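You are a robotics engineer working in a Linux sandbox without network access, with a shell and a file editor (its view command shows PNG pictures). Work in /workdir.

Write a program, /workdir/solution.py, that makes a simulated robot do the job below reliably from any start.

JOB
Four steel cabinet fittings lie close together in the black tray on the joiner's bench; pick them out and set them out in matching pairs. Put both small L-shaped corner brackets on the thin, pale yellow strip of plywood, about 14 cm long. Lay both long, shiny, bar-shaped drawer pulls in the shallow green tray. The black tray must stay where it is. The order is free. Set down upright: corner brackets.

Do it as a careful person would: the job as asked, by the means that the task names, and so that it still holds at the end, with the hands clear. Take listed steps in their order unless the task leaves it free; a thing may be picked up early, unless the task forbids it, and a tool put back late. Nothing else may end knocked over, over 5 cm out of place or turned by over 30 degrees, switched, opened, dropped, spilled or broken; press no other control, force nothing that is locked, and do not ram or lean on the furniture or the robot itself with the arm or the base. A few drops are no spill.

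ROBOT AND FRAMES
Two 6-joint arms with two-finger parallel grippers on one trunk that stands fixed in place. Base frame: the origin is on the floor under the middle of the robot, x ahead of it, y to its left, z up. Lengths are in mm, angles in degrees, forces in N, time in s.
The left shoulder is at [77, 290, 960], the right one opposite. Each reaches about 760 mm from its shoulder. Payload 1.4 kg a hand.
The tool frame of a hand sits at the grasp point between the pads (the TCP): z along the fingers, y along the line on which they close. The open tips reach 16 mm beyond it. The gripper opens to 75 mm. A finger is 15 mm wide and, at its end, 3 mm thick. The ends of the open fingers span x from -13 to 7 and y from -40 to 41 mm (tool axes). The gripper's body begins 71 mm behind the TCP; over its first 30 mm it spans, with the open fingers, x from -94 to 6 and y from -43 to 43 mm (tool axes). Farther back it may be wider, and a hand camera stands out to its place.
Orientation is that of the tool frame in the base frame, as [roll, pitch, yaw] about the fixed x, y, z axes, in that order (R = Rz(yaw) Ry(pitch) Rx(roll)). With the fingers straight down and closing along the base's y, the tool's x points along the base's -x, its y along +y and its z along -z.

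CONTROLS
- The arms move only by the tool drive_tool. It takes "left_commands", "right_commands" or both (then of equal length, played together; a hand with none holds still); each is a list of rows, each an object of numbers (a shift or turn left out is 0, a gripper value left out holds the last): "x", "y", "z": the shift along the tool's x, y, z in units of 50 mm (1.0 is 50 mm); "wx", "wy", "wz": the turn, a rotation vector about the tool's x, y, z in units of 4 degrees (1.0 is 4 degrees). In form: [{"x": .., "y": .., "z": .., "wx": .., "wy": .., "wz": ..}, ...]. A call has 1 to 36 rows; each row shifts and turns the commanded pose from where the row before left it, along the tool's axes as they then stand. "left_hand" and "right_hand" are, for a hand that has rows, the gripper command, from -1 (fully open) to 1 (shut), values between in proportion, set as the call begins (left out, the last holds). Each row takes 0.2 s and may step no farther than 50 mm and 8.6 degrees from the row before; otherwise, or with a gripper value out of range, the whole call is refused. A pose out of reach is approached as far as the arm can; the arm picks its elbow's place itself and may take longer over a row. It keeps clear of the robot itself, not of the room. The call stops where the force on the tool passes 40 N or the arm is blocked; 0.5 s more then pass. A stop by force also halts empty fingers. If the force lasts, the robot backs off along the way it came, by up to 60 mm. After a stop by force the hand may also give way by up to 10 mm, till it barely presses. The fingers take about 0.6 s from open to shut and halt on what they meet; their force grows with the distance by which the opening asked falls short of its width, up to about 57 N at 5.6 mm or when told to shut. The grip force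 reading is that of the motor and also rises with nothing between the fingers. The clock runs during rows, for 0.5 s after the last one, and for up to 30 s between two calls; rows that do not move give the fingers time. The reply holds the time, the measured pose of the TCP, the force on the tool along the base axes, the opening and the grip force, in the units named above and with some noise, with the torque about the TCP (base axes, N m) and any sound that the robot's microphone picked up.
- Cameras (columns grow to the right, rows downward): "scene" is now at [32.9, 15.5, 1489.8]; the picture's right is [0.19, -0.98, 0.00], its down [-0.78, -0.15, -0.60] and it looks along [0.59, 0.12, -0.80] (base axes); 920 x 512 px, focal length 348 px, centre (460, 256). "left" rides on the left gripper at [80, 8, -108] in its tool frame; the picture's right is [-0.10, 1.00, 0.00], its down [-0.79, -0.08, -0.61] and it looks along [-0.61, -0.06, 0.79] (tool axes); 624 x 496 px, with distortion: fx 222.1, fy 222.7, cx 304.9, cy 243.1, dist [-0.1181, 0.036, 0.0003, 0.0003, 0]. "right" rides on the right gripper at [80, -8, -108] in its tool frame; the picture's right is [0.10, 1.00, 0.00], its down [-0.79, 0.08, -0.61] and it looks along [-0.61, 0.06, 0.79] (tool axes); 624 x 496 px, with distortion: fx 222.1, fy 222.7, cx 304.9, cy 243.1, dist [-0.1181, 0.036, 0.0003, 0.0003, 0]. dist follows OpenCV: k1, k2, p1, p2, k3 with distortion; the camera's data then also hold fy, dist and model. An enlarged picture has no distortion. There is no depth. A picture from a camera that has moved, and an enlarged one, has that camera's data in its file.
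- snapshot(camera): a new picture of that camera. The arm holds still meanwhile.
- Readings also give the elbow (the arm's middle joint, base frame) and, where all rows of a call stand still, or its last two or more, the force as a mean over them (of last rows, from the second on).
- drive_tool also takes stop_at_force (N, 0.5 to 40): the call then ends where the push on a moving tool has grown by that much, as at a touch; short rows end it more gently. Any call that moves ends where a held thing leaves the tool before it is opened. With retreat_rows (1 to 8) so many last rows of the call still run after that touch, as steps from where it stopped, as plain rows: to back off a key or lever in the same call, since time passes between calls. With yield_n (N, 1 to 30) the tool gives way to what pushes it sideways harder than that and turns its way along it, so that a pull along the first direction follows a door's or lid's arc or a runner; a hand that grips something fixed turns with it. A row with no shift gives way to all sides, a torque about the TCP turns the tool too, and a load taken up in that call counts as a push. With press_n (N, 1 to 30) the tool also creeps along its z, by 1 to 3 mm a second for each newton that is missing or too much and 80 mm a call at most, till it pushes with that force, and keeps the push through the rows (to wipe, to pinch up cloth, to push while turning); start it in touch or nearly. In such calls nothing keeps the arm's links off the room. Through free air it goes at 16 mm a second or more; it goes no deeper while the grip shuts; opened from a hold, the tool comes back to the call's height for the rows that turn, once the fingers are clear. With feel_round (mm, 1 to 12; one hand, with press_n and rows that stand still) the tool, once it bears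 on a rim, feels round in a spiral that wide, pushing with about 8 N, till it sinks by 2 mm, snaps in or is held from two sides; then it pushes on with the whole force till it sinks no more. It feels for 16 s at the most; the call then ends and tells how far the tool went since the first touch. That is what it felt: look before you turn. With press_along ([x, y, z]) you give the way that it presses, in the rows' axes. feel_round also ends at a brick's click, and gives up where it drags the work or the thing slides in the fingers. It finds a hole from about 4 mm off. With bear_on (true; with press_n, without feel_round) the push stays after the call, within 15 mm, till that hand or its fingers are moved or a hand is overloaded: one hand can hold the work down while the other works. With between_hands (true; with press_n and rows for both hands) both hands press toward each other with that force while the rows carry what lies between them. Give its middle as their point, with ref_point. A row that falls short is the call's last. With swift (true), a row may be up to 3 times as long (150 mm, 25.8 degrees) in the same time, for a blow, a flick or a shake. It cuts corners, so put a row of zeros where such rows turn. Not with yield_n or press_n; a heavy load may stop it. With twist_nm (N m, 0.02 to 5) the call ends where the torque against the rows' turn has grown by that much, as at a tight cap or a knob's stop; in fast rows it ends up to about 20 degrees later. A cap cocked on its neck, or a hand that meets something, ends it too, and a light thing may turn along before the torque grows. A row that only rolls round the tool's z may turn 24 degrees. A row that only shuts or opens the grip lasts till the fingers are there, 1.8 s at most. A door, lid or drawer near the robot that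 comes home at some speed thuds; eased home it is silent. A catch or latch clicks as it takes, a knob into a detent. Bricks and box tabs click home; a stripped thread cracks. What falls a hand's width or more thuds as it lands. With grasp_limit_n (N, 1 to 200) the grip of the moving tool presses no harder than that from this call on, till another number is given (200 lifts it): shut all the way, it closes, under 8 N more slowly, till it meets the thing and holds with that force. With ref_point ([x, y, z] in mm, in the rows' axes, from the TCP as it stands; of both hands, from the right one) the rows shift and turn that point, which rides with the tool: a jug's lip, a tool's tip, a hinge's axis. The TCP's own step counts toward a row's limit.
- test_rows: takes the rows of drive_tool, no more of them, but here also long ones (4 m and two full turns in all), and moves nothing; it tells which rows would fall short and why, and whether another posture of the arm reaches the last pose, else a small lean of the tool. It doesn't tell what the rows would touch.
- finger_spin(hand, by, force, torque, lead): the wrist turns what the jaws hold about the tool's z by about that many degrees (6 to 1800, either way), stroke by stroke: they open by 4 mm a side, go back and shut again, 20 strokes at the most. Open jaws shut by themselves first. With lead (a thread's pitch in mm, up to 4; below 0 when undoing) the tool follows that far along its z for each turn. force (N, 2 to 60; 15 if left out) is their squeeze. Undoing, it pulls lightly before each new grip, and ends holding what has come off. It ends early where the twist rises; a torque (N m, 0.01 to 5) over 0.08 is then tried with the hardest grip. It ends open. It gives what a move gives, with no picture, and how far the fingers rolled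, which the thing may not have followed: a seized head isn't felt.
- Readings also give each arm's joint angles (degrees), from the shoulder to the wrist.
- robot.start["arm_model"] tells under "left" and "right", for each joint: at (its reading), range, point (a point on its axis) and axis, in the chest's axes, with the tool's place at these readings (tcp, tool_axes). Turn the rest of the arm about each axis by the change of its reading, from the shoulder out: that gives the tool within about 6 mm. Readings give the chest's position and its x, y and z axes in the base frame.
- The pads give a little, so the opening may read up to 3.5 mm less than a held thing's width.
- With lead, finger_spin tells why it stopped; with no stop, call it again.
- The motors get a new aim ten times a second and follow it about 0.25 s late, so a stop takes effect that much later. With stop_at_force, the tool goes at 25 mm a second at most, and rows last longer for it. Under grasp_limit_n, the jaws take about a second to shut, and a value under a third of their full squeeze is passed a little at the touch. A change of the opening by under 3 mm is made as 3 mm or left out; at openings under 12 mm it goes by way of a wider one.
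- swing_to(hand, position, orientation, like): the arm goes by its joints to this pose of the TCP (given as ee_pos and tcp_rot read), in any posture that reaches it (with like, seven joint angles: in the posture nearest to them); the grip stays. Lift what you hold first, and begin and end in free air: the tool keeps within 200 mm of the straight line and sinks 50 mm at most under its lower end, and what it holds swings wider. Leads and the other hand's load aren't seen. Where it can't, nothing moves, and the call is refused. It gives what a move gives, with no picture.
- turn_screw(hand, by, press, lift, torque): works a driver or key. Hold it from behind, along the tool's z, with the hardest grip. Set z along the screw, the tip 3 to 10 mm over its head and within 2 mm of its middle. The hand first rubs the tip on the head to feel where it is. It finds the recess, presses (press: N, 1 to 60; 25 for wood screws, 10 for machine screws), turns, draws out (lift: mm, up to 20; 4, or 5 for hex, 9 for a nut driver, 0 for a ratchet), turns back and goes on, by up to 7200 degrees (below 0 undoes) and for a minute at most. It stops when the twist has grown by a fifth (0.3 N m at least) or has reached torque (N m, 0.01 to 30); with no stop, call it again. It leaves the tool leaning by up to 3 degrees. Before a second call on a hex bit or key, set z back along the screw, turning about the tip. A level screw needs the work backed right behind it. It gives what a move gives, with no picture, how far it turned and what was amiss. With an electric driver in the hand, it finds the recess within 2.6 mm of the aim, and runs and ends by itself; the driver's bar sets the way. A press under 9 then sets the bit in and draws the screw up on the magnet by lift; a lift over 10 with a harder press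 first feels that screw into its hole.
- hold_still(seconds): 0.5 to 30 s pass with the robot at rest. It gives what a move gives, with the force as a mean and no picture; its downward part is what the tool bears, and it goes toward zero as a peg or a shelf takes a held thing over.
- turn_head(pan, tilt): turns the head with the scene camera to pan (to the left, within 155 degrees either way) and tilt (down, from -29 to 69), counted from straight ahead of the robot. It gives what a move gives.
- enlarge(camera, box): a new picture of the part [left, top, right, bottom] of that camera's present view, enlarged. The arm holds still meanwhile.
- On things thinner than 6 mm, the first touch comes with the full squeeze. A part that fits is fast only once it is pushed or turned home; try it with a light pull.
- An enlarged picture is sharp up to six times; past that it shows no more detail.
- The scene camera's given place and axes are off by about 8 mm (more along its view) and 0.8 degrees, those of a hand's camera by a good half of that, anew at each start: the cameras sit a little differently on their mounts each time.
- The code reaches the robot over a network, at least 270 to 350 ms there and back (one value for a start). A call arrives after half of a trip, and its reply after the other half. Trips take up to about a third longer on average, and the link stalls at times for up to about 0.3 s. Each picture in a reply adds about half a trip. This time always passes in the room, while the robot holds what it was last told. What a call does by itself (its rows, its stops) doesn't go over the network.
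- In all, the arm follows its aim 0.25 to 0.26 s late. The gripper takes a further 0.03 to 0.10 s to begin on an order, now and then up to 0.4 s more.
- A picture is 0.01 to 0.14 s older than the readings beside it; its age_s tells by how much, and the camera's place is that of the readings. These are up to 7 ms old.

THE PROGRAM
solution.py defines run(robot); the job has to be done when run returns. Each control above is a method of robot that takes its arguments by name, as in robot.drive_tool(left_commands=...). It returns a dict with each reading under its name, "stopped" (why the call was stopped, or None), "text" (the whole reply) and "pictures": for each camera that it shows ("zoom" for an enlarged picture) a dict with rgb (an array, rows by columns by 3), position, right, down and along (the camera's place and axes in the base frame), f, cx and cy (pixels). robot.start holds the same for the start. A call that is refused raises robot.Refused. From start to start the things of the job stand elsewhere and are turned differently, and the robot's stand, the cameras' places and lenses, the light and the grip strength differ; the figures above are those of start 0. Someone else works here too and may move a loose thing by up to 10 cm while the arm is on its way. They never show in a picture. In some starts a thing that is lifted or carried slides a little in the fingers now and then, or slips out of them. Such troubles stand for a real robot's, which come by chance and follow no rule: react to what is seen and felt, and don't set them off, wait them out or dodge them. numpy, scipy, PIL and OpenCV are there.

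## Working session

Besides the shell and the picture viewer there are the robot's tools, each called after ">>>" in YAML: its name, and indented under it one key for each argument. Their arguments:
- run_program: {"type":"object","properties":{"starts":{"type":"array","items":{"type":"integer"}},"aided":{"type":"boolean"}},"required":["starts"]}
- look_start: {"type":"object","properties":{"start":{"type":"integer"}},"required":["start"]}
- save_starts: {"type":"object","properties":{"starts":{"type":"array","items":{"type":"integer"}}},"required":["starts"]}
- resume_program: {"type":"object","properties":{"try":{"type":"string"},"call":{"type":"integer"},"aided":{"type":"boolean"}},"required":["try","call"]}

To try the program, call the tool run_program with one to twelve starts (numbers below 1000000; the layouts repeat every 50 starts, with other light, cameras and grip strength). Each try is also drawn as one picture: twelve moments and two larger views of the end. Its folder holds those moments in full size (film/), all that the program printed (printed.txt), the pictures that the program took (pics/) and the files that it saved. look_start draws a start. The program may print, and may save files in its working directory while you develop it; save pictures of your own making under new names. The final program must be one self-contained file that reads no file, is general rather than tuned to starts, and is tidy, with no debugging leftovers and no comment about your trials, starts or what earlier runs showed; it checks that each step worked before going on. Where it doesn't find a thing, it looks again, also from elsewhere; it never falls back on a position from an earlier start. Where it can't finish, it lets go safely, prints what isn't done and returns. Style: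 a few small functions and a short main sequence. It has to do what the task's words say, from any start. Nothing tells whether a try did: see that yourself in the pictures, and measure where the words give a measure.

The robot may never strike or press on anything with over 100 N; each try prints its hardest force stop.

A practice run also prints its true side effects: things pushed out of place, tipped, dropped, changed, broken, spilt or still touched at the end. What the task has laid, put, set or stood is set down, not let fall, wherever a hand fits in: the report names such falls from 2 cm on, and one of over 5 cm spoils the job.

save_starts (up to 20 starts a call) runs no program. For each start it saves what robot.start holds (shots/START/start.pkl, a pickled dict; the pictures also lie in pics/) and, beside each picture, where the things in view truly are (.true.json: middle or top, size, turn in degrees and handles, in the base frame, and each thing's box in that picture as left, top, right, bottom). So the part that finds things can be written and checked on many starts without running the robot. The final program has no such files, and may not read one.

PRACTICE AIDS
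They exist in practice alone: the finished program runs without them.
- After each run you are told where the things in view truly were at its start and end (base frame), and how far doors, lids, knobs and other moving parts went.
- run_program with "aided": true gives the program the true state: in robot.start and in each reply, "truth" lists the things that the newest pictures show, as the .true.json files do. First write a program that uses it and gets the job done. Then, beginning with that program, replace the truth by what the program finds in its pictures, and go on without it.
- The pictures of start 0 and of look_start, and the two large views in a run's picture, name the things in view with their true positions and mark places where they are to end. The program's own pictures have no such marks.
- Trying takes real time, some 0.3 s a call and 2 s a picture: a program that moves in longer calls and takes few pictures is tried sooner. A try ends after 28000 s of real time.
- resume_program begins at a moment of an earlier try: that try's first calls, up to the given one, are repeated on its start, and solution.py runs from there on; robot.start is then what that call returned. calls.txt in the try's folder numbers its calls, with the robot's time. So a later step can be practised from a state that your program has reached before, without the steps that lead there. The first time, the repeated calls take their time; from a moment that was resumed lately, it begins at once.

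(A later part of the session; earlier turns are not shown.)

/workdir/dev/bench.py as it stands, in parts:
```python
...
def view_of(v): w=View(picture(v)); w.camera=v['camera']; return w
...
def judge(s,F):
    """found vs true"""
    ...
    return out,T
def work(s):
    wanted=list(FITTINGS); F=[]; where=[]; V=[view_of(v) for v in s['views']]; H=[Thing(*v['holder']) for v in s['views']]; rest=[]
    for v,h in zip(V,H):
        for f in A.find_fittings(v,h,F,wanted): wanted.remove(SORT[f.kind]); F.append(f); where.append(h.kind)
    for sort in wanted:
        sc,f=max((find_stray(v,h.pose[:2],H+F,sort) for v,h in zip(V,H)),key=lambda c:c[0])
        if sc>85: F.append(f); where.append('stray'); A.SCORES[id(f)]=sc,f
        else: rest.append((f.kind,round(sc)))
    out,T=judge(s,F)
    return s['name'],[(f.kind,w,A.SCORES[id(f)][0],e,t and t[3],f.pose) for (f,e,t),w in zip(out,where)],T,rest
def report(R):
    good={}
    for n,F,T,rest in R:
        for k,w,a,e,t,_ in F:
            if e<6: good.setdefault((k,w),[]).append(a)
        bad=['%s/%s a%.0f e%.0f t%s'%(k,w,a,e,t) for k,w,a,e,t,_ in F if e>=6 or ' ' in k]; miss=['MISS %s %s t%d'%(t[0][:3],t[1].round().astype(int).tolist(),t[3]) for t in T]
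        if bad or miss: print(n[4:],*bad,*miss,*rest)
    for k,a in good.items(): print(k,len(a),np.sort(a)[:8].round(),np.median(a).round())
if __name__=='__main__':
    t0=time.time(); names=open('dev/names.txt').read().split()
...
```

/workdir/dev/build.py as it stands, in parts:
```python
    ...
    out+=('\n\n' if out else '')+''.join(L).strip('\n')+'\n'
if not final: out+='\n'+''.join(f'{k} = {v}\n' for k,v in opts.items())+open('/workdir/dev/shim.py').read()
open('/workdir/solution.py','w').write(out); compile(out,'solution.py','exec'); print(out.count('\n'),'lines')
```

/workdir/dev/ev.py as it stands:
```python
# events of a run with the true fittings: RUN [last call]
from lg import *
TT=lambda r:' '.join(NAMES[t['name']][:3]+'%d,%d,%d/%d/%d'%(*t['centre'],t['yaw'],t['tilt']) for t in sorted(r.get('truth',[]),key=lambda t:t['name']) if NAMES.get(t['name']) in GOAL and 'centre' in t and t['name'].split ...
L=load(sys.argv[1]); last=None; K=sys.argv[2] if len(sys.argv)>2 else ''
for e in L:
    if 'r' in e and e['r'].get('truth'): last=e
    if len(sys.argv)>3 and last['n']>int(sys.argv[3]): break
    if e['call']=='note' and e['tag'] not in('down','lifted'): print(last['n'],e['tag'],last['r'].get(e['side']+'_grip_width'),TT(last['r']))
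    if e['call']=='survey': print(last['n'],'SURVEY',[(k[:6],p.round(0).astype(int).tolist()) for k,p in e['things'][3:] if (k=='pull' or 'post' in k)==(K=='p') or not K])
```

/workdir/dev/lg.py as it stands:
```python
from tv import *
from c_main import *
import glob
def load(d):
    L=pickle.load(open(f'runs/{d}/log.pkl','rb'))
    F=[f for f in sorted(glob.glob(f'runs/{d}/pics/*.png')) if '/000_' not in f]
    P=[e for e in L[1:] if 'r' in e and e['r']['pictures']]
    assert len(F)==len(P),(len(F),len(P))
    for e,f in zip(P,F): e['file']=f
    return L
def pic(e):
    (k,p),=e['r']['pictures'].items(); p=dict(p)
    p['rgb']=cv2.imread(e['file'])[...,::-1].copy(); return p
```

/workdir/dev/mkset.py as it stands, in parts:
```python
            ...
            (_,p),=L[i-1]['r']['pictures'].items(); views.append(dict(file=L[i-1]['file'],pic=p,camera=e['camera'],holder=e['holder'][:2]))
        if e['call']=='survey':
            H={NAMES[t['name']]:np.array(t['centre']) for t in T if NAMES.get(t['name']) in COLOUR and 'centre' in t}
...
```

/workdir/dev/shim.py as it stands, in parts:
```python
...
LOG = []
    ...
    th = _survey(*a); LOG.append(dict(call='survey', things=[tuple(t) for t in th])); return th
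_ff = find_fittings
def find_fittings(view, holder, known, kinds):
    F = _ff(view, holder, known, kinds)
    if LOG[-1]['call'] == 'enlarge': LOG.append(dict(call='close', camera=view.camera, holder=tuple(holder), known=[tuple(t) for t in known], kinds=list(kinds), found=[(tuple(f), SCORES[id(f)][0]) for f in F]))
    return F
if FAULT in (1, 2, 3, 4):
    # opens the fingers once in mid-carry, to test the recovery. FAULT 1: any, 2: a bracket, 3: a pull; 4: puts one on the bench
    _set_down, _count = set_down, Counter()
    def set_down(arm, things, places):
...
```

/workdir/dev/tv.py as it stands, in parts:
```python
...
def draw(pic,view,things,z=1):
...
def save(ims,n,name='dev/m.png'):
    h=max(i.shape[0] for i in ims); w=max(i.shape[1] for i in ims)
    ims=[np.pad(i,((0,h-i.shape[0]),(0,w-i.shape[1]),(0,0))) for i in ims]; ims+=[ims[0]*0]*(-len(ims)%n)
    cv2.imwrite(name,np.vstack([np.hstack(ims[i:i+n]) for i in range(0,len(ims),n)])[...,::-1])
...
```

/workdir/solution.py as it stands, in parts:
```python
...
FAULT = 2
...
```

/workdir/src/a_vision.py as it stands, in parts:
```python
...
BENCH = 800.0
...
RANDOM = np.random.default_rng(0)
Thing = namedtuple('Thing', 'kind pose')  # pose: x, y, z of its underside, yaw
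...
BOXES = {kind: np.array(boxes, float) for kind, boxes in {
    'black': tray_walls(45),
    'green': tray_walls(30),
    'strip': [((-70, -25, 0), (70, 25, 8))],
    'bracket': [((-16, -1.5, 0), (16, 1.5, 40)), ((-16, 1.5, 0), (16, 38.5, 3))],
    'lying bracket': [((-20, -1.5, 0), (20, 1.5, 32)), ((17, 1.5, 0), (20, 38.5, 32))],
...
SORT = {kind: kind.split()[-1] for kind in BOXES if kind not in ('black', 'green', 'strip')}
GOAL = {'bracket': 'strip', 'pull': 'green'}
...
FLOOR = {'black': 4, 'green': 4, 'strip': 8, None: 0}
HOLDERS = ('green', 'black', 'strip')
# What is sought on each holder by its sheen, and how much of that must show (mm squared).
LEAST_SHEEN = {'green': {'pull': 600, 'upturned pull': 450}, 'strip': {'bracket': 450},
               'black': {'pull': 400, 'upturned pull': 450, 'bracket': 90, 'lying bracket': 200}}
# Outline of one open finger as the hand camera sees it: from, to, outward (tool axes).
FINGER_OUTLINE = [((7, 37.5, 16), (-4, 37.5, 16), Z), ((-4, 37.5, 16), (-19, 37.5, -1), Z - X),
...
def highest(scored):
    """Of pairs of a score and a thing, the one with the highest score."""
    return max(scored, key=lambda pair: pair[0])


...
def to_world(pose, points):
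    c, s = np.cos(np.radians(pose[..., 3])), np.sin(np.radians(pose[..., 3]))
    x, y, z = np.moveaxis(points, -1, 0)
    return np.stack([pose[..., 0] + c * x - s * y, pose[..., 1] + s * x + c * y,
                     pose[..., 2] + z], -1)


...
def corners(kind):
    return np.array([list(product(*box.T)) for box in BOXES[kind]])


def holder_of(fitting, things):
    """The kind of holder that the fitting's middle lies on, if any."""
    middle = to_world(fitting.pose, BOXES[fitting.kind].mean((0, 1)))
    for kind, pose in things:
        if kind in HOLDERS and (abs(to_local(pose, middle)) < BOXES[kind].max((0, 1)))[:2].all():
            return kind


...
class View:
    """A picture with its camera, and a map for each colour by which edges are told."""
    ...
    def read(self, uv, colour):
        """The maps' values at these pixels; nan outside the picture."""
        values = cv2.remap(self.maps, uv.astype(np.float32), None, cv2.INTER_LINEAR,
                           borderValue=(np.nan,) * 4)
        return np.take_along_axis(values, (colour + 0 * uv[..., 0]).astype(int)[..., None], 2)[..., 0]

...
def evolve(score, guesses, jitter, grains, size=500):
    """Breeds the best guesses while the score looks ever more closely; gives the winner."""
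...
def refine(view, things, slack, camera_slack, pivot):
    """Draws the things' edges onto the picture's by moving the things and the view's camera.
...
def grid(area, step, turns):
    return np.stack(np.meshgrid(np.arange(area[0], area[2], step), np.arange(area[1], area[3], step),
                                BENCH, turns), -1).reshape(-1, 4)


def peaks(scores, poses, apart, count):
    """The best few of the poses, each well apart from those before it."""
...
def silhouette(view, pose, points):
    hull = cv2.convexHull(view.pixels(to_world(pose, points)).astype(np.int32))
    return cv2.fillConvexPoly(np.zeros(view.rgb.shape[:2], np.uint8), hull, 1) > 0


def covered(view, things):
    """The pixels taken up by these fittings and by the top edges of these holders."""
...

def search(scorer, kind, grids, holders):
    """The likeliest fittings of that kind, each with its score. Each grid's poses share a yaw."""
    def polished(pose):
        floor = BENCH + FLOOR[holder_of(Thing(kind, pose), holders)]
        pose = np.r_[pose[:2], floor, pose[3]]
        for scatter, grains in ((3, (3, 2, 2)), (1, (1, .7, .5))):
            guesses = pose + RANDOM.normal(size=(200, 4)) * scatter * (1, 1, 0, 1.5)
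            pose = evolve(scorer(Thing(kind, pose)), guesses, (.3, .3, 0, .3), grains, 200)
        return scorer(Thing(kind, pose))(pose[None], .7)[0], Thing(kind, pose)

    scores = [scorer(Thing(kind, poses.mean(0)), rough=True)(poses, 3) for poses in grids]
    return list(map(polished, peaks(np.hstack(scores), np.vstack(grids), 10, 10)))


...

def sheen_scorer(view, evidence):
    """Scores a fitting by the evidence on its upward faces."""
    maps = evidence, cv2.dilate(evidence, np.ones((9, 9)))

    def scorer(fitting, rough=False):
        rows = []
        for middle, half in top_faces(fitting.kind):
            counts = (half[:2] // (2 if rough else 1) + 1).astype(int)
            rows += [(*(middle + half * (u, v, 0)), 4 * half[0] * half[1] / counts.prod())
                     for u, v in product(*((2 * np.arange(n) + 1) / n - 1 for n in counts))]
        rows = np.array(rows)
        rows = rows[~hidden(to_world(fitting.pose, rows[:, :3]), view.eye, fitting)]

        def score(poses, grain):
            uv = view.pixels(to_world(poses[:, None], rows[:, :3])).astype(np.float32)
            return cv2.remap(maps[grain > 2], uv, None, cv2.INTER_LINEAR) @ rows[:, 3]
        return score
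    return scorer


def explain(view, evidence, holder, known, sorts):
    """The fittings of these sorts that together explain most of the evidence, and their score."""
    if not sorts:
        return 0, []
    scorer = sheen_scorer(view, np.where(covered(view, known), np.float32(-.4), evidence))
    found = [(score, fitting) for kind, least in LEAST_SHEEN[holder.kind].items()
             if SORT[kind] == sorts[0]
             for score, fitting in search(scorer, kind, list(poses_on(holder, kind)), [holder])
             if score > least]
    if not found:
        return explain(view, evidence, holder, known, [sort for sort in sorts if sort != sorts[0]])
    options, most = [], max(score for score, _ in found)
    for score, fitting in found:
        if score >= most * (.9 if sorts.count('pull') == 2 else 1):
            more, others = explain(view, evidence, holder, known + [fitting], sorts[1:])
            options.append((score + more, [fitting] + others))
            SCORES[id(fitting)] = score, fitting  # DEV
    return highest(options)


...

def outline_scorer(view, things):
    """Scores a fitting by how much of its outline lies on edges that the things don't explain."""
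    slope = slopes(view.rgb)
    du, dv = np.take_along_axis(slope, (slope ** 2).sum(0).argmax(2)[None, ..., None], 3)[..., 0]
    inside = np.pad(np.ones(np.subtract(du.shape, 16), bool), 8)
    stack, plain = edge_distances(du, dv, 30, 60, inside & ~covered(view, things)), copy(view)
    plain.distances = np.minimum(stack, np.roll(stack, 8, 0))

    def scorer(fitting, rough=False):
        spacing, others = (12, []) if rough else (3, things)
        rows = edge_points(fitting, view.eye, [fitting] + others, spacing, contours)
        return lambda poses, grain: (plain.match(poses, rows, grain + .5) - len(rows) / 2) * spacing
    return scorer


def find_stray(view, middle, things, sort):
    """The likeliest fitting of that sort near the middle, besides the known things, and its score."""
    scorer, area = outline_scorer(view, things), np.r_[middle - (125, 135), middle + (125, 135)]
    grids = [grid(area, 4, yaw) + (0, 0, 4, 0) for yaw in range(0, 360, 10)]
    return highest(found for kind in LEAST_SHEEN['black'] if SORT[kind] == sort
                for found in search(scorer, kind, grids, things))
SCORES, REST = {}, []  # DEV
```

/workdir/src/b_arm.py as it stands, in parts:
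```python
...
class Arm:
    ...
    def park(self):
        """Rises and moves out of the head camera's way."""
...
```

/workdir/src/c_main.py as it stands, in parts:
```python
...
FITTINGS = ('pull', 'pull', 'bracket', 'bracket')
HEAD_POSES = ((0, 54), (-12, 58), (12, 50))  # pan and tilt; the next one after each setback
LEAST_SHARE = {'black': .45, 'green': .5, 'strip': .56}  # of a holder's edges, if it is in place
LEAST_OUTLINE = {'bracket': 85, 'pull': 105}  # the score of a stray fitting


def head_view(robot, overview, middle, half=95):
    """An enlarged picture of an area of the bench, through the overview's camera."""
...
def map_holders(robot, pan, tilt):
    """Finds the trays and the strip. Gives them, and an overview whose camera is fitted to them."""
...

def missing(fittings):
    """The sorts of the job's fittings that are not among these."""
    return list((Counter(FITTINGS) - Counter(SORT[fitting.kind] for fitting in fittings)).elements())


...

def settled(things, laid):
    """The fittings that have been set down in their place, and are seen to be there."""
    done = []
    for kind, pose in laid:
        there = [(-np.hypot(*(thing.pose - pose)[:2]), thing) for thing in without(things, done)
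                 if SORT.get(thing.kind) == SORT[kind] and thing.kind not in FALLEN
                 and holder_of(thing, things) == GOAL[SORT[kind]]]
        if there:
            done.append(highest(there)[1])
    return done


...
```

>>> run_program:
  starts: [700201,700205,700209,700213,700218,700222,700229,700234,700240,700247]
  aided: true

```text
start 700201: the program ran to its end; ended at 459 s after 221 calls; force stops 0; side effects: none; picture: runs/018_start700201/film.png
truly, at the start (base frame, mm): corner bracket middle [496.0, -43.0, 824.0], turned 0.0 degrees; plywood shim middle [520.0, -243.0, 804.0], turned -151.0 degrees; corner bracket middle [556.0, -43.0, 824.0], turned 0.0 degrees; steel drawer pull middle [530.0, -10.0, 809.0], turned 0.0 degrees; kit tray top [540.0, 120.0, 804.0], turned 0.0 degrees; steel drawer pull middle [535.0, 24.0, 809.0], turned 0.0 degrees; kit tray middle [540.0, 120.0, 815.0], turned 0.0 degrees; screw tray middle [540.0, -10.0, 822.0], turned 0.0 degrees; ash caul middle [610.0, 250.0, 817.0], turned -5.0 degrees
truly, at the end (base frame, mm): corner bracket middle [487.0, -260.0, 828.0], turned -151.0 degrees; plywood shim middle [520.0, -244.0, 804.0], turned -151.0 degrees; corner bracket middle [549.0, -228.0, 828.0], turned -62.0 degrees; steel drawer pull middle [541.0, 103.0, 809.0], turned 0.0 degrees; kit tray top [540.0, 120.0, 804.0], turned 0.0 degrees; steel drawer pull middle [540.0, 146.0, 809.0], turned 0.0 degrees; ash caul middle [610.0, 250.0, 817.0], turned -5.0 degrees; kit tray middle [540.0, 120.0, 815.0], turned 0.0 degrees; bed slat middle [694.0, 420.0, 848.0], turned -4.0 degrees; mitred rail middle [654.0, -613.0, 822.0], turned 33.0 degrees; bed slat middle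 [705.0, 370.0, 820.0], turned -4.0 degrees
l pull 4; r bracket 4; screw 0.37 r bracket 4; screw 0.37 [dropped at 0.67] Setback: the bracket has slipped out.
(bracket 122) r bracket 4; screw 0.93 l pull 4; done
cpu 154 s

start 700205: the program ran to its end; ended at 436 s after 210 calls; force stops 0; side effects: none; picture: runs/018_start700205/film.png
truly, at the start (base frame, mm): corner bracket middle [496.0, 7.0, 824.0], turned 0.0 degrees; plywood shim middle [483.0, -210.0, 804.0], turned 12.0 degrees; corner bracket middle [556.0, 7.0, 824.0], turned 0.0 degrees; steel drawer pull middle [530.0, 40.0, 809.0], turned 0.0 degrees; kit tray top [513.0, 181.0, 804.0], turned -179.0 degrees; steel drawer pull middle [535.0, 74.0, 809.0], turned 0.0 degrees; kit tray middle [513.0, 181.0, 815.0], turned -179.0 degrees; screw tray middle [540.0, 40.0, 822.0], turned 0.0 degrees; ash caul middle [610.0, 300.0, 817.0], turned -5.0 degrees
truly, at the end (base frame, mm): corner bracket middle [515.0, -203.0, 828.0], turned -78.0 degrees; plywood shim middle [483.0, -210.0, 804.0], turned 12.0 degrees; corner bracket middle [451.0, -216.0, 828.0], turned -78.0 degrees; steel drawer pull middle [516.0, 165.0, 809.0], turned 1.0 degrees; kit tray top [513.0, 181.0, 804.0], turned -179.0 degrees; steel drawer pull middle [513.0, 207.0, 809.0], turned 1.0 degrees; kit tray middle [513.0, 181.0, 815.0], turned -179.0 degrees; ash caul middle [610.0, 300.0, 817.0], turned -5.0 degrees; mitred rail middle [654.0, -563.0, 822.0], turned 33.0 degrees; bed slat middle [694.0, 470.0, 848.0], turned -4.0 degrees; bed slat middle [705.0, 420.0, 820.0], turned -4.0 degrees
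l pull 4; r bracket 4; screw 0.53 l bracket 4; screw 0.70 [dropped at 0.02] Setback: the bracket has slipped out.
r bracket 4; screw 0.51 l pull 4; done
cpu 144 s

start 700209: the program ran to its end; ended at 511 s after 245 calls; force stops 0; side effects: none; picture: runs/018_start700209/film.png
truly, at the start (base frame, mm): corner bracket middle [496.0, 7.0, 824.0], turned 0.0 degrees; plywood shim middle [561.0, -199.0, 804.0], turned -94.0 degrees; corner bracket middle [556.0, 7.0, 824.0], turned 0.0 degrees; steel drawer pull middle [530.0, 40.0, 809.0], turned 0.0 degrees; kit tray top [540.0, 170.0, 804.0], turned 0.0 degrees; steel drawer pull middle [535.0, 74.0, 809.0], turned 0.0 degrees; kit tray middle [540.0, 170.0, 815.0], turned 0.0 degrees; screw tray middle [540.0, 40.0, 822.0], turned 0.0 degrees; ash caul middle [610.0, 300.0, 817.0], turned -5.0 degrees
truly, at the end (base frame, mm): corner bracket middle [567.0, -166.0, 828.0], turned -94.0 degrees; plywood shim middle [561.0, -199.0, 804.0], turned -94.0 degrees; corner bracket middle [567.0, -233.0, 828.0], turned -92.0 degrees; steel drawer pull middle [542.0, 199.0, 809.0], turned 0.0 degrees; kit tray top [540.0, 170.0, 804.0], turned 0.0 degrees; steel drawer pull middle [541.0, 153.0, 809.0], turned 0.0 degrees; ash caul middle [610.0, 300.0, 817.0], turned -5.0 degrees; kit tray middle [540.0, 170.0, 815.0], turned 0.0 degrees; mitred rail middle [654.0, -563.0, 822.0], turned 33.0 degrees; bed slat middle [694.0, 470.0, 848.0], turned -4.0 degrees; bed slat middle [705.0, 420.0, 820.0], turned -4.0 degrees
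r bracket 4; screw 0.49 [dropped at 0.02] Setback: the bracket has slipped out.
(bracket 13) l pull 3; l pull 4; r bracket 4; screw 0.49 r bracket 4; screw 0.48 Setback: the bracket has slipped out.
(bracket 135) r bracket 4; screw 1.05 done
cpu 192 s

start 700213: the program ran to its end; ended at 554 s after 249 calls; force stops 0; side effects: none; picture: runs/018_start700213/film.png
truly, at the start (base frame, mm): corner bracket middle [446.0, -43.0, 824.0], turned 0.0 degrees; plywood shim middle [391.0, -168.0, 804.0], turned 102.0 degrees; corner bracket middle [506.0, -43.0, 824.0], turned 0.0 degrees; steel drawer pull middle [480.0, -10.0, 809.0], turned 0.0 degrees; kit tray top [498.0, 126.0, 804.0], turned 1.0 degrees; steel drawer pull middle [485.0, 24.0, 809.0], turned 0.0 degrees; screw tray middle [490.0, -10.0, 822.0], turned 0.0 degrees; kit tray middle [498.0, 126.0, 815.0], turned 1.0 degrees; ash caul middle [560.0, 250.0, 817.0], turned -5.0 degrees
truly, at the end (base frame, mm): corner bracket middle [397.0, -200.0, 828.0], turned -78.0 degrees; plywood shim middle [391.0, -168.0, 804.0], turned 102.0 degrees; corner bracket middle [383.0, -138.0, 828.0], turned 12.0 degrees; steel drawer pull middle [501.0, 111.0, 809.0], turned 2.0 degrees; kit tray top [498.0, 126.0, 804.0], turned 1.0 degrees; steel drawer pull middle [499.0, 151.0, 809.0], turned 1.0 degrees; ash caul middle [560.0, 250.0, 817.0], turned -5.0 degrees; bed slat middle [644.0, 420.0, 848.0], turned -4.0 degrees; kit tray middle [498.0, 126.0, 815.0], turned 1.0 degrees; bed slat middle [655.0, 370.0, 820.0], turned -4.0 degrees; bed slat middle [670.0, 470.0, 864.0], turned -4.0 degrees; bed slat middle [657.0, 438.0, 820.0], turned -4.0 degrees; bed slat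 middle [654.0, 538.0, 864.0], turned -4.0 degrees; bed slat middle [644.0, 556.0, 848.0], turned -4.0 degrees; mitred rail middle [604.0, -613.0, 822.0], turned 33.0 degrees; bed slat middle [655.0, 588.0, 880.0], turned -4.0 degrees
r bracket 4; screw 1.20 [dropped at 0.06] Setback: the bracket has slipped out.
(bracket 70) l pull 3; Setback: the fingers met something above the pull.
(lying bracket 13) l pull 3; (lying bracket 29) r bracket 3; screw 0.36 (lying bracket 32) r pull 3; l bracket 4; screw 0.91 done
cpu 210 s

start 700218: the program ran to its end; ended at 475 s after 224 calls; force stops 0; side effects: none; picture: runs/018_start700218/film.png
truly, at the start (base frame, mm): corner bracket middle [496.0, 7.0, 824.0], turned 0.0 degrees; plywood shim middle [555.0, -145.0, 804.0], turned 136.0 degrees; corner bracket middle [556.0, 7.0, 824.0], turned 0.0 degrees; steel drawer pull middle [530.0, 40.0, 809.0], turned 0.0 degrees; kit tray top [540.0, 170.0, 804.0], turned 0.0 degrees; steel drawer pull middle [535.0, 74.0, 809.0], turned 0.0 degrees; kit tray middle [540.0, 170.0, 815.0], turned 0.0 degrees; screw tray middle [540.0, 40.0, 822.0], turned 0.0 degrees; ash caul middle [610.0, 300.0, 817.0], turned -5.0 degrees
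truly, at the end (base frame, mm): corner bracket middle [577.0, -164.0, 828.0], turned 42.0 degrees; plywood shim middle [555.0, -145.0, 804.0], turned 137.0 degrees; corner bracket middle [532.0, -124.0, 828.0], turned 45.0 degrees; steel drawer pull middle [541.0, 196.0, 809.0], turned 0.0 degrees; kit tray top [540.0, 170.0, 804.0], turned 0.0 degrees; steel drawer pull middle [542.0, 155.0, 809.0], turned 0.0 degrees; ash caul middle [610.0, 300.0, 817.0], turned -5.0 degrees; kit tray middle [540.0, 170.0, 815.0], turned 0.0 degrees; mitred rail middle [654.0, -563.0, 822.0], turned 33.0 degrees; bed slat middle [694.0, 470.0, 848.0], turned -4.0 degrees; bed slat middle [705.0, 420.0, 820.0], turned -4.0 degrees
r bracket 4; screw 0.42 [dropped at 0.02] Setback: the bracket has slipped out.
(bracket 15) l pull 3; (bracket 19) l bracket 3; screw 0.85 l pull 4; l bracket 4; screw 0.84 done
cpu 176 s

start 700222: the program ran to its end; ended at 533 s after 249 calls; force stops 0; side effects: none; picture: runs/018_start700222/film.png
truly, at the start (base frame, mm): corner bracket middle [446.0, 7.0, 824.0], turned 0.0 degrees; plywood shim middle [467.0, -113.0, 804.0], turned 174.0 degrees; corner bracket middle [506.0, 7.0, 824.0], turned 0.0 degrees; steel drawer pull middle [480.0, 40.0, 809.0], turned 0.0 degrees; kit tray top [490.0, 170.0, 804.0], turned 0.0 degrees; steel drawer pull middle [485.0, 74.0, 809.0], turned 0.0 degrees; kit tray middle [490.0, 170.0, 815.0], turned 0.0 degrees; screw tray middle [490.0, 40.0, 822.0], turned 0.0 degrees; ash caul middle [560.0, 300.0, 817.0], turned -5.0 degrees
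truly, at the end (base frame, mm): corner bracket middle [501.0, -119.0, 828.0], turned -6.0 degrees; plywood shim middle [467.0, -113.0, 804.0], turned 174.0 degrees; corner bracket middle [437.0, -111.0, 828.0], turned -6.0 degrees; steel drawer pull middle [492.0, 199.0, 809.0], turned 0.0 degrees; kit tray top [490.0, 170.0, 804.0], turned 0.0 degrees; steel drawer pull middle [492.0, 155.0, 809.0], turned 0.0 degrees; ash caul middle [560.0, 300.0, 817.0], turned -5.0 degrees; kit tray middle [490.0, 170.0, 815.0], turned 0.0 degrees; mitred rail middle [604.0, -563.0, 822.0], turned 33.0 degrees; bed slat middle [644.0, 470.0, 848.0], turned -4.0 degrees; bed slat middle [655.0, 420.0, 820.0], turned -4.0 degrees; bed slat middle [657.0, 488.0, 820.0], turned -4.0 degrees; bed slat middle [670.0, 520.0, 864.0], turned -4.0 degrees; bed slat middle [654.0, 588.0, 864.0], turned -4.0 degrees; bed slat middle [644.0, 606.0, 848.0], turned -4.0 degrees; screw tray middle [490.0, 40.0, 822.0], turned 0.0 degrees
l bracket 4; screw 0.64 [dropped at 0.60] Setback: the bracket has slipped out.
(bracket 140) l pull 4; (bracket 153) r bracket 4; Setback: the fingers did not close on the bracket.
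(bracket 148) r bracket 4; screw 0.40 r bracket 4; screw 0.44 l pull 4; done
cpu 207 s

start 700229: the program ran to its end; ended at 454 s after 220 calls; force stops 0; side effects: none; picture: runs/018_start700229/film.png
truly, at the start (base frame, mm): corner bracket middle [496.0, 7.0, 824.0], turned 0.0 degrees; plywood shim middle [422.0, -177.0, 804.0], turned -33.0 degrees; corner bracket middle [556.0, 7.0, 824.0], turned 0.0 degrees; steel drawer pull middle [530.0, 40.0, 809.0], turned 0.0 degrees; kit tray top [560.0, 173.0, 804.0], turned 174.0 degrees; steel drawer pull middle [535.0, 74.0, 809.0], turned 0.0 degrees; kit tray middle [560.0, 173.0, 815.0], turned 174.0 degrees; screw tray middle [540.0, 40.0, 822.0], turned 0.0 degrees; ash caul middle [610.0, 300.0, 817.0], turned -5.0 degrees
truly, at the end (base frame, mm): corner bracket middle [398.0, -156.0, 828.0], turned -34.0 degrees; plywood shim middle [422.0, -177.0, 804.0], turned -33.0 degrees; corner bracket middle [457.0, -194.0, 828.0], turned -33.0 degrees; steel drawer pull middle [560.0, 159.0, 809.0], turned -6.0 degrees; kit tray top [560.0, 173.0, 804.0], turned 174.0 degrees; steel drawer pull middle [565.0, 199.0, 809.0], turned -6.0 degrees; ash caul middle [610.0, 300.0, 817.0], turned -5.0 degrees; kit tray middle [560.0, 173.0, 815.0], turned 174.0 degrees; mitred rail middle [654.0, -563.0, 822.0], turned 33.0 degrees; bed slat middle [694.0, 470.0, 848.0], turned -4.0 degrees; bed slat middle [705.0, 420.0, 820.0], turned -4.0 degrees
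l pull 4; r bracket 4; screw 0.33 [dropped at 0.46] Setback: the bracket has slipped out.
(bracket 127) r bracket 4; screw 0.52 l pull 4; r bracket 4; screw 0.34 done
cpu 156 s

start 700234: the program ran to its end; ended at 909 s after 427 calls; force stops 0; side effects: none; picture: runs/018_start700234/film.png
truly, at the start (base frame, mm): corner bracket middle [546.0, 57.0, 824.0], turned 0.0 degrees; plywood shim middle [485.0, -27.0, 804.0], turned 167.0 degrees; corner bracket middle [606.0, 57.0, 824.0], turned 0.0 degrees; steel drawer pull middle [580.0, 90.0, 809.0], turned 0.0 degrees; kit tray top [590.0, 220.0, 804.0], turned 0.0 degrees; steel drawer pull middle [585.0, 124.0, 809.0], turned 0.0 degrees; kit tray middle [590.0, 220.0, 815.0], turned 0.0 degrees; screw tray middle [590.0, 90.0, 822.0], turned 0.0 degrees
truly, at the end (base frame, mm): corner bracket middle [448.0, -21.0, 828.0], turned -17.0 degrees; plywood shim middle [485.0, -27.0, 804.0], turned 167.0 degrees; corner bracket middle [517.0, -31.0, 828.0], turned 176.0 degrees; steel drawer pull middle [590.0, 204.0, 809.0], turned 0.0 degrees; kit tray top [590.0, 220.0, 804.0], turned 0.0 degrees; steel drawer pull middle [590.0, 249.0, 809.0], turned 0.0 degrees; kit tray middle [590.0, 220.0, 815.0], turned 0.0 degrees; ash caul middle [660.0, 350.0, 817.0], turned -5.0 degrees; mitred rail middle [704.0, -513.0, 822.0], turned 33.0 degrees
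l pull 4; l bracket 4; screw 0.39 l pull 4; l bracket 4; screw 0.62 [dropped at 0.58] Setback: the bracket has slipped out.
(bracket 108) r bracket 4; screw 0.04 r bracket 4; Setback: the fingers did not close on the bracket.
l bracket 4; Setback: the fingers did not close on the bracket.
r bracket 4; Setback: the fingers did not close on the bracket.
l bracket 4; Setback: the fingers did not close on the bracket.
r bracket 4; Setback: the fingers did not close on the bracket.
l bracket 4; Setback: the fingers did not close on the bracket.
r bracket 4; Setback: the fingers did not close on the bracket.
l bracket 4; Setback: the fingers did not close on the bracket.
Not set down in its place: bracket
cpu 306 s

start 700240: the program ran to its end; ended at 465 s after 218 calls; force stops 0; side effects: none; picture: runs/018_start700240/film.png
truly, at the start (base frame, mm): corner bracket middle [496.0, 57.0, 824.0], turned 0.0 degrees; plywood shim middle [467.0, -123.0, 804.0], turned 166.0 degrees; corner bracket middle [556.0, 57.0, 824.0], turned 0.0 degrees; steel drawer pull middle [530.0, 90.0, 809.0], turned 0.0 degrees; kit tray top [585.0, 224.0, 804.0], turned -6.0 degrees; steel drawer pull middle [535.0, 124.0, 809.0], turned 0.0 degrees; screw tray middle [540.0, 90.0, 822.0], turned 0.0 degrees; kit tray middle [585.0, 224.0, 815.0], turned -6.0 degrees; ash caul middle [610.0, 350.0, 817.0], turned -5.0 degrees
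truly, at the end (base frame, mm): corner bracket middle [464.0, -197.0, 828.0], turned -93.0 degrees; plywood shim middle [435.0, -198.0, 804.0], turned 178.0 degrees; corner bracket middle [403.0, -195.0, 828.0], turned -3.0 degrees; steel drawer pull middle [583.0, 208.0, 809.0], turned -7.0 degrees; kit tray top [585.0, 224.0, 804.0], turned -6.0 degrees; steel drawer pull middle [588.0, 251.0, 809.0], turned -6.0 degrees; ash caul middle [610.0, 350.0, 817.0], turned -5.0 degrees; kit tray middle [585.0, 224.0, 815.0], turned -6.0 degrees; mitred rail middle [654.0, -513.0, 822.0], turned 33.0 degrees; screw tray middle [540.0, 92.0, 822.0], turned 0.0 degrees; bed slat middle [694.0, 520.0, 848.0], turned -4.0 degrees
l pull 4; l bracket 4; screw 0.58 [dropped at 0.75] Setback: the bracket has slipped out.
(bracket 118) r bracket 4; screw 0.42 Setback: the strip holder is not where it was.
l pull 4; r bracket 4; screw 0.51 done
cpu 165 s

start 700247: the program ran to its end; ended at 515 s after 247 calls; force stops 0; side effects: none; picture: runs/018_start700247/film.png
truly, at the start (base frame, mm): corner bracket middle [546.0, 57.0, 824.0], turned 0.0 degrees; plywood shim middle [487.0, -65.0, 804.0], turned 78.0 degrees; corner bracket middle [606.0, 57.0, 824.0], turned 0.0 degrees; steel drawer pull middle [580.0, 90.0, 809.0], turned 0.0 degrees; kit tray top [655.0, 226.0, 804.0], turned -177.0 degrees; steel drawer pull middle [585.0, 124.0, 809.0], turned 0.0 degrees; screw tray middle [590.0, 90.0, 822.0], turned 0.0 degrees; kit tray middle [655.0, 226.0, 815.0], turned -177.0 degrees; ash caul middle [660.0, 350.0, 817.0], turned -5.0 degrees
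truly, at the end (base frame, mm): corner bracket middle [498.0, -32.0, 828.0], turned 77.0 degrees; plywood shim middle [487.0, -65.0, 804.0], turned 77.0 degrees; corner bracket middle [483.0, -99.0, 828.0], turned 77.0 degrees; steel drawer pull middle [656.0, 212.0, 809.0], turned 4.0 degrees; kit tray top [655.0, 226.0, 804.0], turned -177.0 degrees; steel drawer pull middle [654.0, 254.0, 809.0], turned 3.0 degrees; ash caul middle [660.0, 350.0, 817.0], turned -5.0 degrees; kit tray middle [655.0, 226.0, 815.0], turned -177.0 degrees; mitred rail middle [704.0, -513.0, 822.0], turned 33.0 degrees
l pull 4; l bracket 4; screw 0.56 [dropped at 0.71] Setback: the bracket has slipped out.
(bracket 135) l bracket 4; screw 0.97 l pull 4; Setback: the pull has slipped out.
l bracket 4; screw 0.62 l pull 4; done
cpu 174 s
```

```bash
cd /workdir && python3 dev/ev.py 018_start700234 b 290 | tail -16; python3 dev/ev.py 018_start700222 b 125| tail -5; python3 - <<'E'
import sys; sys.path[:0]=['dev']
from lg import *
ims=[]
L=load('018_start700234'); S=[i for i,e in enumerate(L) if e['call']=='survey']
for k in (5,6):
    i=[i for i in range(S[k-1],S[k]) if L[i]['call']=='close' and L[i]['holder'][0]=='strip'][0]; v=View(pic(L[i-1])); v.camera=L[i]['camera']
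    ims.append(draw(pic(L[i-1]),v,[Thing(*t) for t in L[S[k]]['things']][2:])[:,150:774])
    for i in range(S[k],S[k+1]):
        e=L[i]
        if e['call']=='look':
            print(L[i-1]['n'],e['shares']); v=View(pic(L[i-1])); v.camera=e['after']@e['lens']; ims.append(draw(pic(L[i-1]),v,[Thing(*t) for t in e['things']]))
        if e['call']=='note': print(e['tag'],(e['pose']-e['goal'])[:3,3].round(1),e['goal'][:3,2].round(2),e['goal'][:3,1].round(2))
save([cv2.resize(i,None,fx=.68,fy=.68) for i in ims[:6]],3)
E
```

```text
104 SURVEY [('bracke', [442, -15, 808, 258]), ('bracke', [592, 60, 804, 270])]
119 shut 10.1 bra455,-21,828/-12/0 bra607,58,824/0/0
135 placed 10.1 bra455,-21,828/-12/0 bra607,58,824/0/0
136 opened 21.8 bra455,-21,828/-12/0 bra607,58,824/0/0
148 SURVEY [('bracke', [442, -15, 808, 258]), ('bracke', [593, 60, 804, 270])]
164 shut 2.0 bra455,-21,828/-12/0 bra611,57,827/0/9
183 SURVEY [('bracke', [442, -17, 808, 259]), ('bracke', [555, -70, 800, 257])]
197 shut 2.0 bra455,-21,828/-12/0 bra571,-76,820/-16/90
215 placed 2.0 bra455,-21,828/-12/0 bra536,-34,839/175/33
216 opened 13.7 bra455,-20,828/-12/0 bra546,-33,835/174/59
217 toppled 13.7 bra448,-21,828/-17/0 bra517,-31,828/176/0
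229 SURVEY [('bracke', [435, -13, 808, 253]), ('bracke', [478, -26, 808, 266])]
241 shut 0.0 bra448,-21,828/-17/0 bra517,-31,828/176/0
254 SURVEY [('bracke', [441, -13, 808, 253]), ('bracke', [484, -25, 808, 267])]
266 shut 0.0 bra448,-21,828/-17/0 bra517,-31,828/176/0
279 SURVEY [('bracke', [435, -12, 808, 253]), ('bracke', [478, -24, 808, 265])]
67 shut 10.1 bra446,6,824/-1/0 bra464,-62,820/-5/0
81 placed 10.1 bra446,6,824/-1/0 bra464,-62,820/-5/0
82 opened 22.0 bra446,6,824/-1/0 bra464,-62,820/-5/0
97 SURVEY [('bracke', [442, 1, 804, 270]), ('bracke', [461, -66, 800, 266])]
110 shut 0.0 bra446,6,824/-1/0 bra542,-47,820/-5/0
232 [0.87 0.78 0.87 0.   0.32 0.41 0.09]
235 [0.75 0.8  0.86 0.   0.09 0.38 0.11]
down [-0.  -0.   0.1] [ 0.03  0.42 -0.91] [-1.    0.07  0.  ]
shut [-0.   0.1  0.1] [ 0.03  0.42 -0.91] [-1.    0.07  0.  ]
257 [0.   0.74 0.84 0.   0.   0.43 0.11]
260 [0.   0.82 0.81 0.   0.   0.37 0.06]
down [ 0.8 -1.2  1.4] [-0.04 -0.64 -0.77] [ 1.   -0.06  0.  ]
shut [0.2 0.1 0.6] [-0.04 -0.64 -0.77] [ 1.   -0.06  0.  ]/workdir/dev/tv.py:26: RuntimeWarning: invalid value encountered in cast
  cv2.polylines(im,[np.round((view.pixels(to_world(t.pose,c))+.5)*z-.5).astype(np.int32)],True,(255,0,0),1)
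```

View /workdir/dev/m.png

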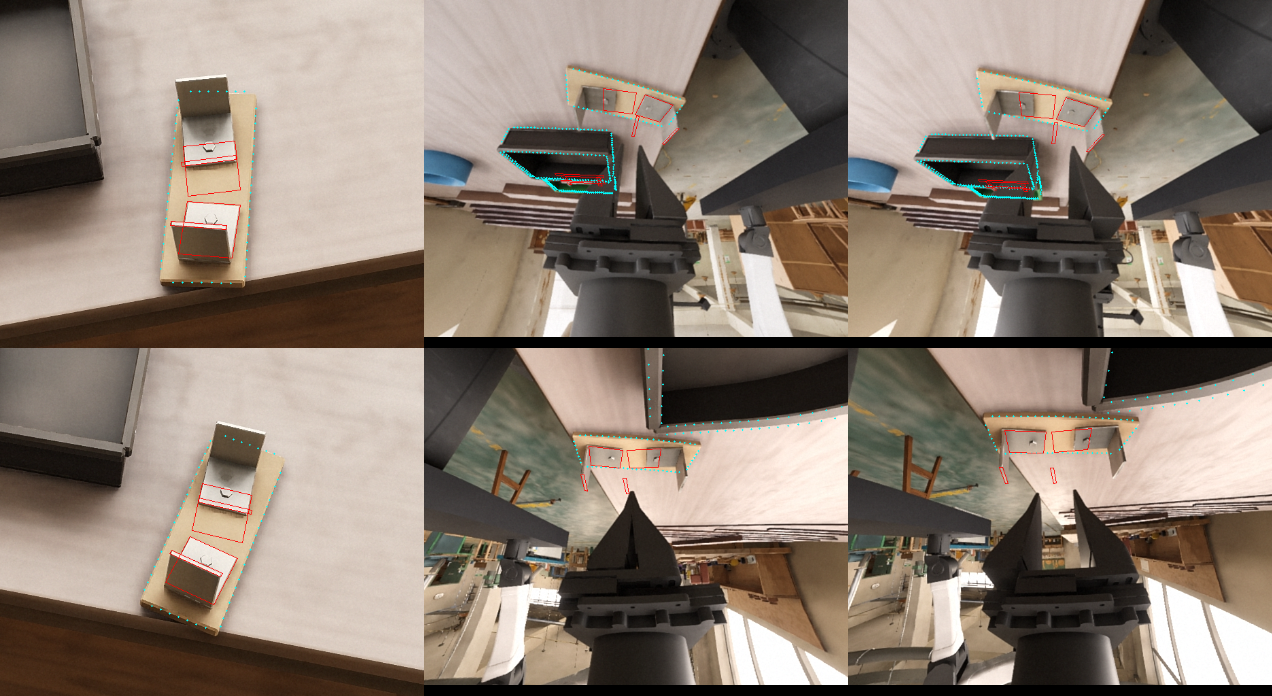

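```bash
cd /workdir && python3 - <<'E'
s=open('src/a_vision.py').read()
a=s.index("def search("); b=s.index("def sheen_scorer(")
s=s[:a]+'''def poses_round(holder, kind, room):
    """For each yaw, a grid of poses that keep the fitting within that room (half sizes) of the holder."""
    for yaw in range(0, 360, 10):
        poses = grid((-room[0], -room[1], *room), 4, yaw)
        reach = abs(to_world(poses[:, None], corners(kind).reshape(-1, 3))[..., :2])
        poses = poses[(reach < room).all((1, 2))]
        if len(poses):
            points = poses[:, :3] * (X + Y) + FLOOR[holder.kind] * Z
            yield np.c_[to_world(holder.pose, points), poses[:, 3] + holder.pose[3]]


def search(scorer, sort, holder, room, things):
    """The likeliest fittings of that sort round the holder, each with its score."""
    def polished(kind, pose):
        pose = np.r_[pose[:2], BENCH + FLOOR[holder_of(Thing(kind, pose), things)], pose[3]]
        for scatter, grains in ((3, (3, 2, 2)), (1, (1, .7, .5))):
            guesses = pose + RANDOM.normal(size=(200, 4)) * scatter * (1, 1, 0, 1.5)
            pose = evolve(scorer(Thing(kind, pose)), guesses, (.3, .3, 0, .3), grains, 200)
        return scorer(Thing(kind, pose))(pose[None], .7)[0], Thing(kind, pose)

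    for kind in LOOKS[sort]:
        grids = list(poses_round(holder, kind, room))
        scores = [scorer(Thing(kind, poses.mean(0)), rough=True)(poses, 3) for poses in grids]
        yield from (polished(kind, pose) for pose in peaks(np.hstack(scores), np.vstack(grids), 10, 10))


def sheen(view, tray):
    """How much each pixel in the tray's mouth looks like steel that faces upward; 0 elsewhere."""
    rgb = view.rgb / np.percentile(view.rgb[::4, ::4], 80, (0, 1))
    rgb = np.where(view.rgb > 240, rgb.max(2, keepdims=True), rgb)  # a clipped colour is brighter
    pale = 3 * rgb[..., 2] - 2 * rgb[..., :2].max(2)
    rim = product((-80, 80), (-50, 50), [BOXES[tray.kind][0, 1, 2]])
    mouth = silhouette(view, tray.pose, np.array(list(rim)))
    floor = max(np.percentile(pale[mouth], 70) + .2, .7)
    return (np.clip((pale - floor) * 3, -1, 1.5) * mouth).astype(np.float32)


'''+s[b:]
a=s.index("def explain("); b=s.index("def outline_scorer(")
s=s[:a]+'''def explain(view, evidence, tray, known, sorts):
    """The fittings of these sorts that together explain most of the evidence, and their score."""
    if not sorts:
        return 0, []
    scorer = sheen_scorer(view, np.where(covered(view, known), np.float32(-.4), evidence))
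    found = [(score, fitting) for score, fitting in search(scorer, sorts[0], tray, (85, 55), [tray])
             if score > LEAST_SHEEN[fitting.kind]]
    if not found:
        return explain(view, evidence, tray, known, [sort for sort in sorts if sort != sorts[0]])
    options, most = [], highest(found)[0]
    for score, fitting in found:
        if score >= most * (.9 if sorts.count('pull') == 2 else 1):
            more, others = explain(view, evidence, tray, known + [fitting], sorts[1:])
            options.append((score + more, [fitting] + others))
            SCORES[id(fitting)] = score, fitting  # DEV
    return highest(options)


def find_shining(view, tray, sorts):
    """Those fittings of these sorts that shine in the tray."""
    return explain(view, sheen(view, tray), tray, [], sorts)[1]


'''+s[b:]
a=s.index("def find_stray("); b=s.index("SCORES, REST")
s=s[:a]+'''def find_outlined(sights, things, sorts, room):
    """Those fittings of these sorts whose outlines show, besides the known things.

    Each sight is a view, and the holder round which to seek in it.
    """
    if not sorts:
        return []
    score, fitting = highest(found for view, holder in sights for found in
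                             search(outline_scorer(view, things), sorts[0], holder, room, things))
    SCORES[id(fitting)] = score, fitting; REST.append((fitting.kind, room[0], round(score)))  # DEV
    if score < LEAST_OUTLINE[sorts[0]]:
        return find_outlined(sights, things, [sort for sort in sorts if sort != sorts[0]], room)
    return [fitting] + find_outlined(sights, things + [fitting], sorts[1:], room)
'''+s[b:]
a=s.index("# What is sought on each"); b=s.index("# Outline of one open finger")
s=s[:a]+'''LOOKS = {'bracket': ('bracket', 'lying bracket'), 'pull': ('pull', 'upturned pull')}
LEAST_SHEEN = {'pull': 400, 'upturned pull': 450, 'bracket': 90, 'lying bracket': 200}  # mm squared
LEAST_OUTLINE = {'bracket': 85, 'pull': 105}  # mm
'''+s[b:]
open('src/a_vision.py','w').write(s)
s=open('src/c_main.py').read()
s=s.replace("LEAST_OUTLINE = {'bracket': 85, 'pull': 105}  # the score of a stray fitting\n","")
a=s.index("def missing("); b=s.index("def settled(")
s=s[:a]+'''def missing(things, sorts=FITTINGS):
    """Those of the sorts of fittings that are not among the things."""
    return list((Counter(sorts) - Counter(SORT.get(thing.kind) for thing in things)).elements())


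def find_fittings(views, holders, wanted):
    """Seeks the fittings on the strip, then in the trays, then round about. Gives all the things."""
    green, black, strip = sights = list(zip(views, holders))
    brackets, pulls = ([sort for sort in wanted if sort == name] for name in GOAL)
    things = holders + find_outlined([strip], holders, brackets, (85, 50)) + find_shining(*green, pulls)
    things += find_shining(*black, missing(things, wanted))
    return things + find_outlined(sights, things, missing(things, wanted), AROUND)


def survey(robot, arms, pan, tilt):
    """Parks the arms and maps the bench. Gives the holders, followed by the fittings."""
    for arm in arms:
        arm.park()
    holders, overview = map_holders(robot, pan, tilt)
    views = [head_view(robot, overview, holder.pose[:2]) for holder in holders]
    holders = [refine(view, holders, (2, 1), (4, .2), view.eye)[0][i] for i, view in enumerate(views)]
    wanted = missing([arm.load for arm in arms if arm.load])
    things = find_fittings(views, holders, wanted)
    if missing(things, wanted) and all(holder_of(thing, holders) != 'black' for thing in things[3:]):
        spots = [Thing(None, holder.pose + shift) for holder in holders for shift in ((-110, 0, 0, 0), (110, 0, 0, 0))]
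        sights = [(head_view(robot, overview, spot.pose[:2]), spot) for spot in spots]
        things += find_outlined(sights, things, missing(things, wanted), AROUND)
    return things


'''+s[b:]
s=s.replace("LEAST_SHARE = {","AROUND = (160, 160)  # half size of the area in which a stray fitting is sought\nLEAST_SHARE = {")
open('src/c_main.py','w').write(s)
s=open('dev/shim.py').read()
a=s.index("_ff = find_fittings"); b=s.index("if FAULT in")
s=s[:a]+'''_ff = find_fittings
def find_fittings(views, holders, wanted):
    REST.clear(); T = _ff(views, holders, wanted)
    LOG.append(dict(call='views', cameras=[v.camera for v in views], holders=[tuple(h) for h in holders], wanted=list(wanted), found=[(tuple(f), SCORES[id(f)][0]) for f in T[3:]], rest=list(REST)))
    for k, room, s in REST:
        if room > 100 or 60 < s < 105: print('(%s %d)' % (k, s), end=' ')
    return T
'''+s[b:]
open('dev/shim.py','w').write(s)
s=open('dev/bench.py').read()
a=s.index("def work("); b=s.index("def report(")
s=s[:a]+'''def work(s):
    vs=sorted(s['views'],key=lambda v:HOLDERS.index(v['holder'][0])); V=[view_of(v) for v in vs]; H=[Thing(*v['holder']) for v in vs]; A.REST.clear()
    F=find_fittings(V,H,list(FITTINGS))[3:]; out,T=judge(s,F)
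    return s['name'],[(f.kind,holder_of(f,H),A.SCORES[id(f)][0],e,t and t[3],f.pose) for f,e,t in out],T,[r for r in A.REST if r[2]<85]
'''+s[b:]
s=s.replace("        if bad or miss: print(n[4:],*bad,*miss,*rest)\n","        if bad or miss: print(n[4:],*bad,*miss,*rest)\n    print('rejected',sorted([(r[2],r[0],r[1],n[4:]) for n,F,T,rest in R for r in rest])[-5:])\n")
open('dev/bench.py','w').write(s)
s=open('dev/mkset.py').read()
s=s.replace("        if e['call']=='survey':","""        if e['call']=='views':
            views=[dict(file=x['file'],pic=x['r']['pictures']['zoom'],camera=c,holder=h) for x,c,h in zip(L[i-3:i],e['cameras'],e['holders'])]
        if e['call']=='survey':""")
open('dev/mkset.py','w').write(s)
E
python3 dev/mkset.py && (nohup python3 dev/bench.py > dev/bench.out 2>&1 &) ; sleep 560; cat dev/bench.out
```

```text
351
```

```bash
cd /workdir && for i in $(seq 57); do [ -s dev/bench.out ] && break; sleep 10; done; cat dev/bench.out
```

```text
(no output)
```

```bash
cd /workdir && for i in $(seq 57); do [ -s dev/bench.out ] && break; sleep 10; done; cat dev/bench.out
```

```text
(no output)
```

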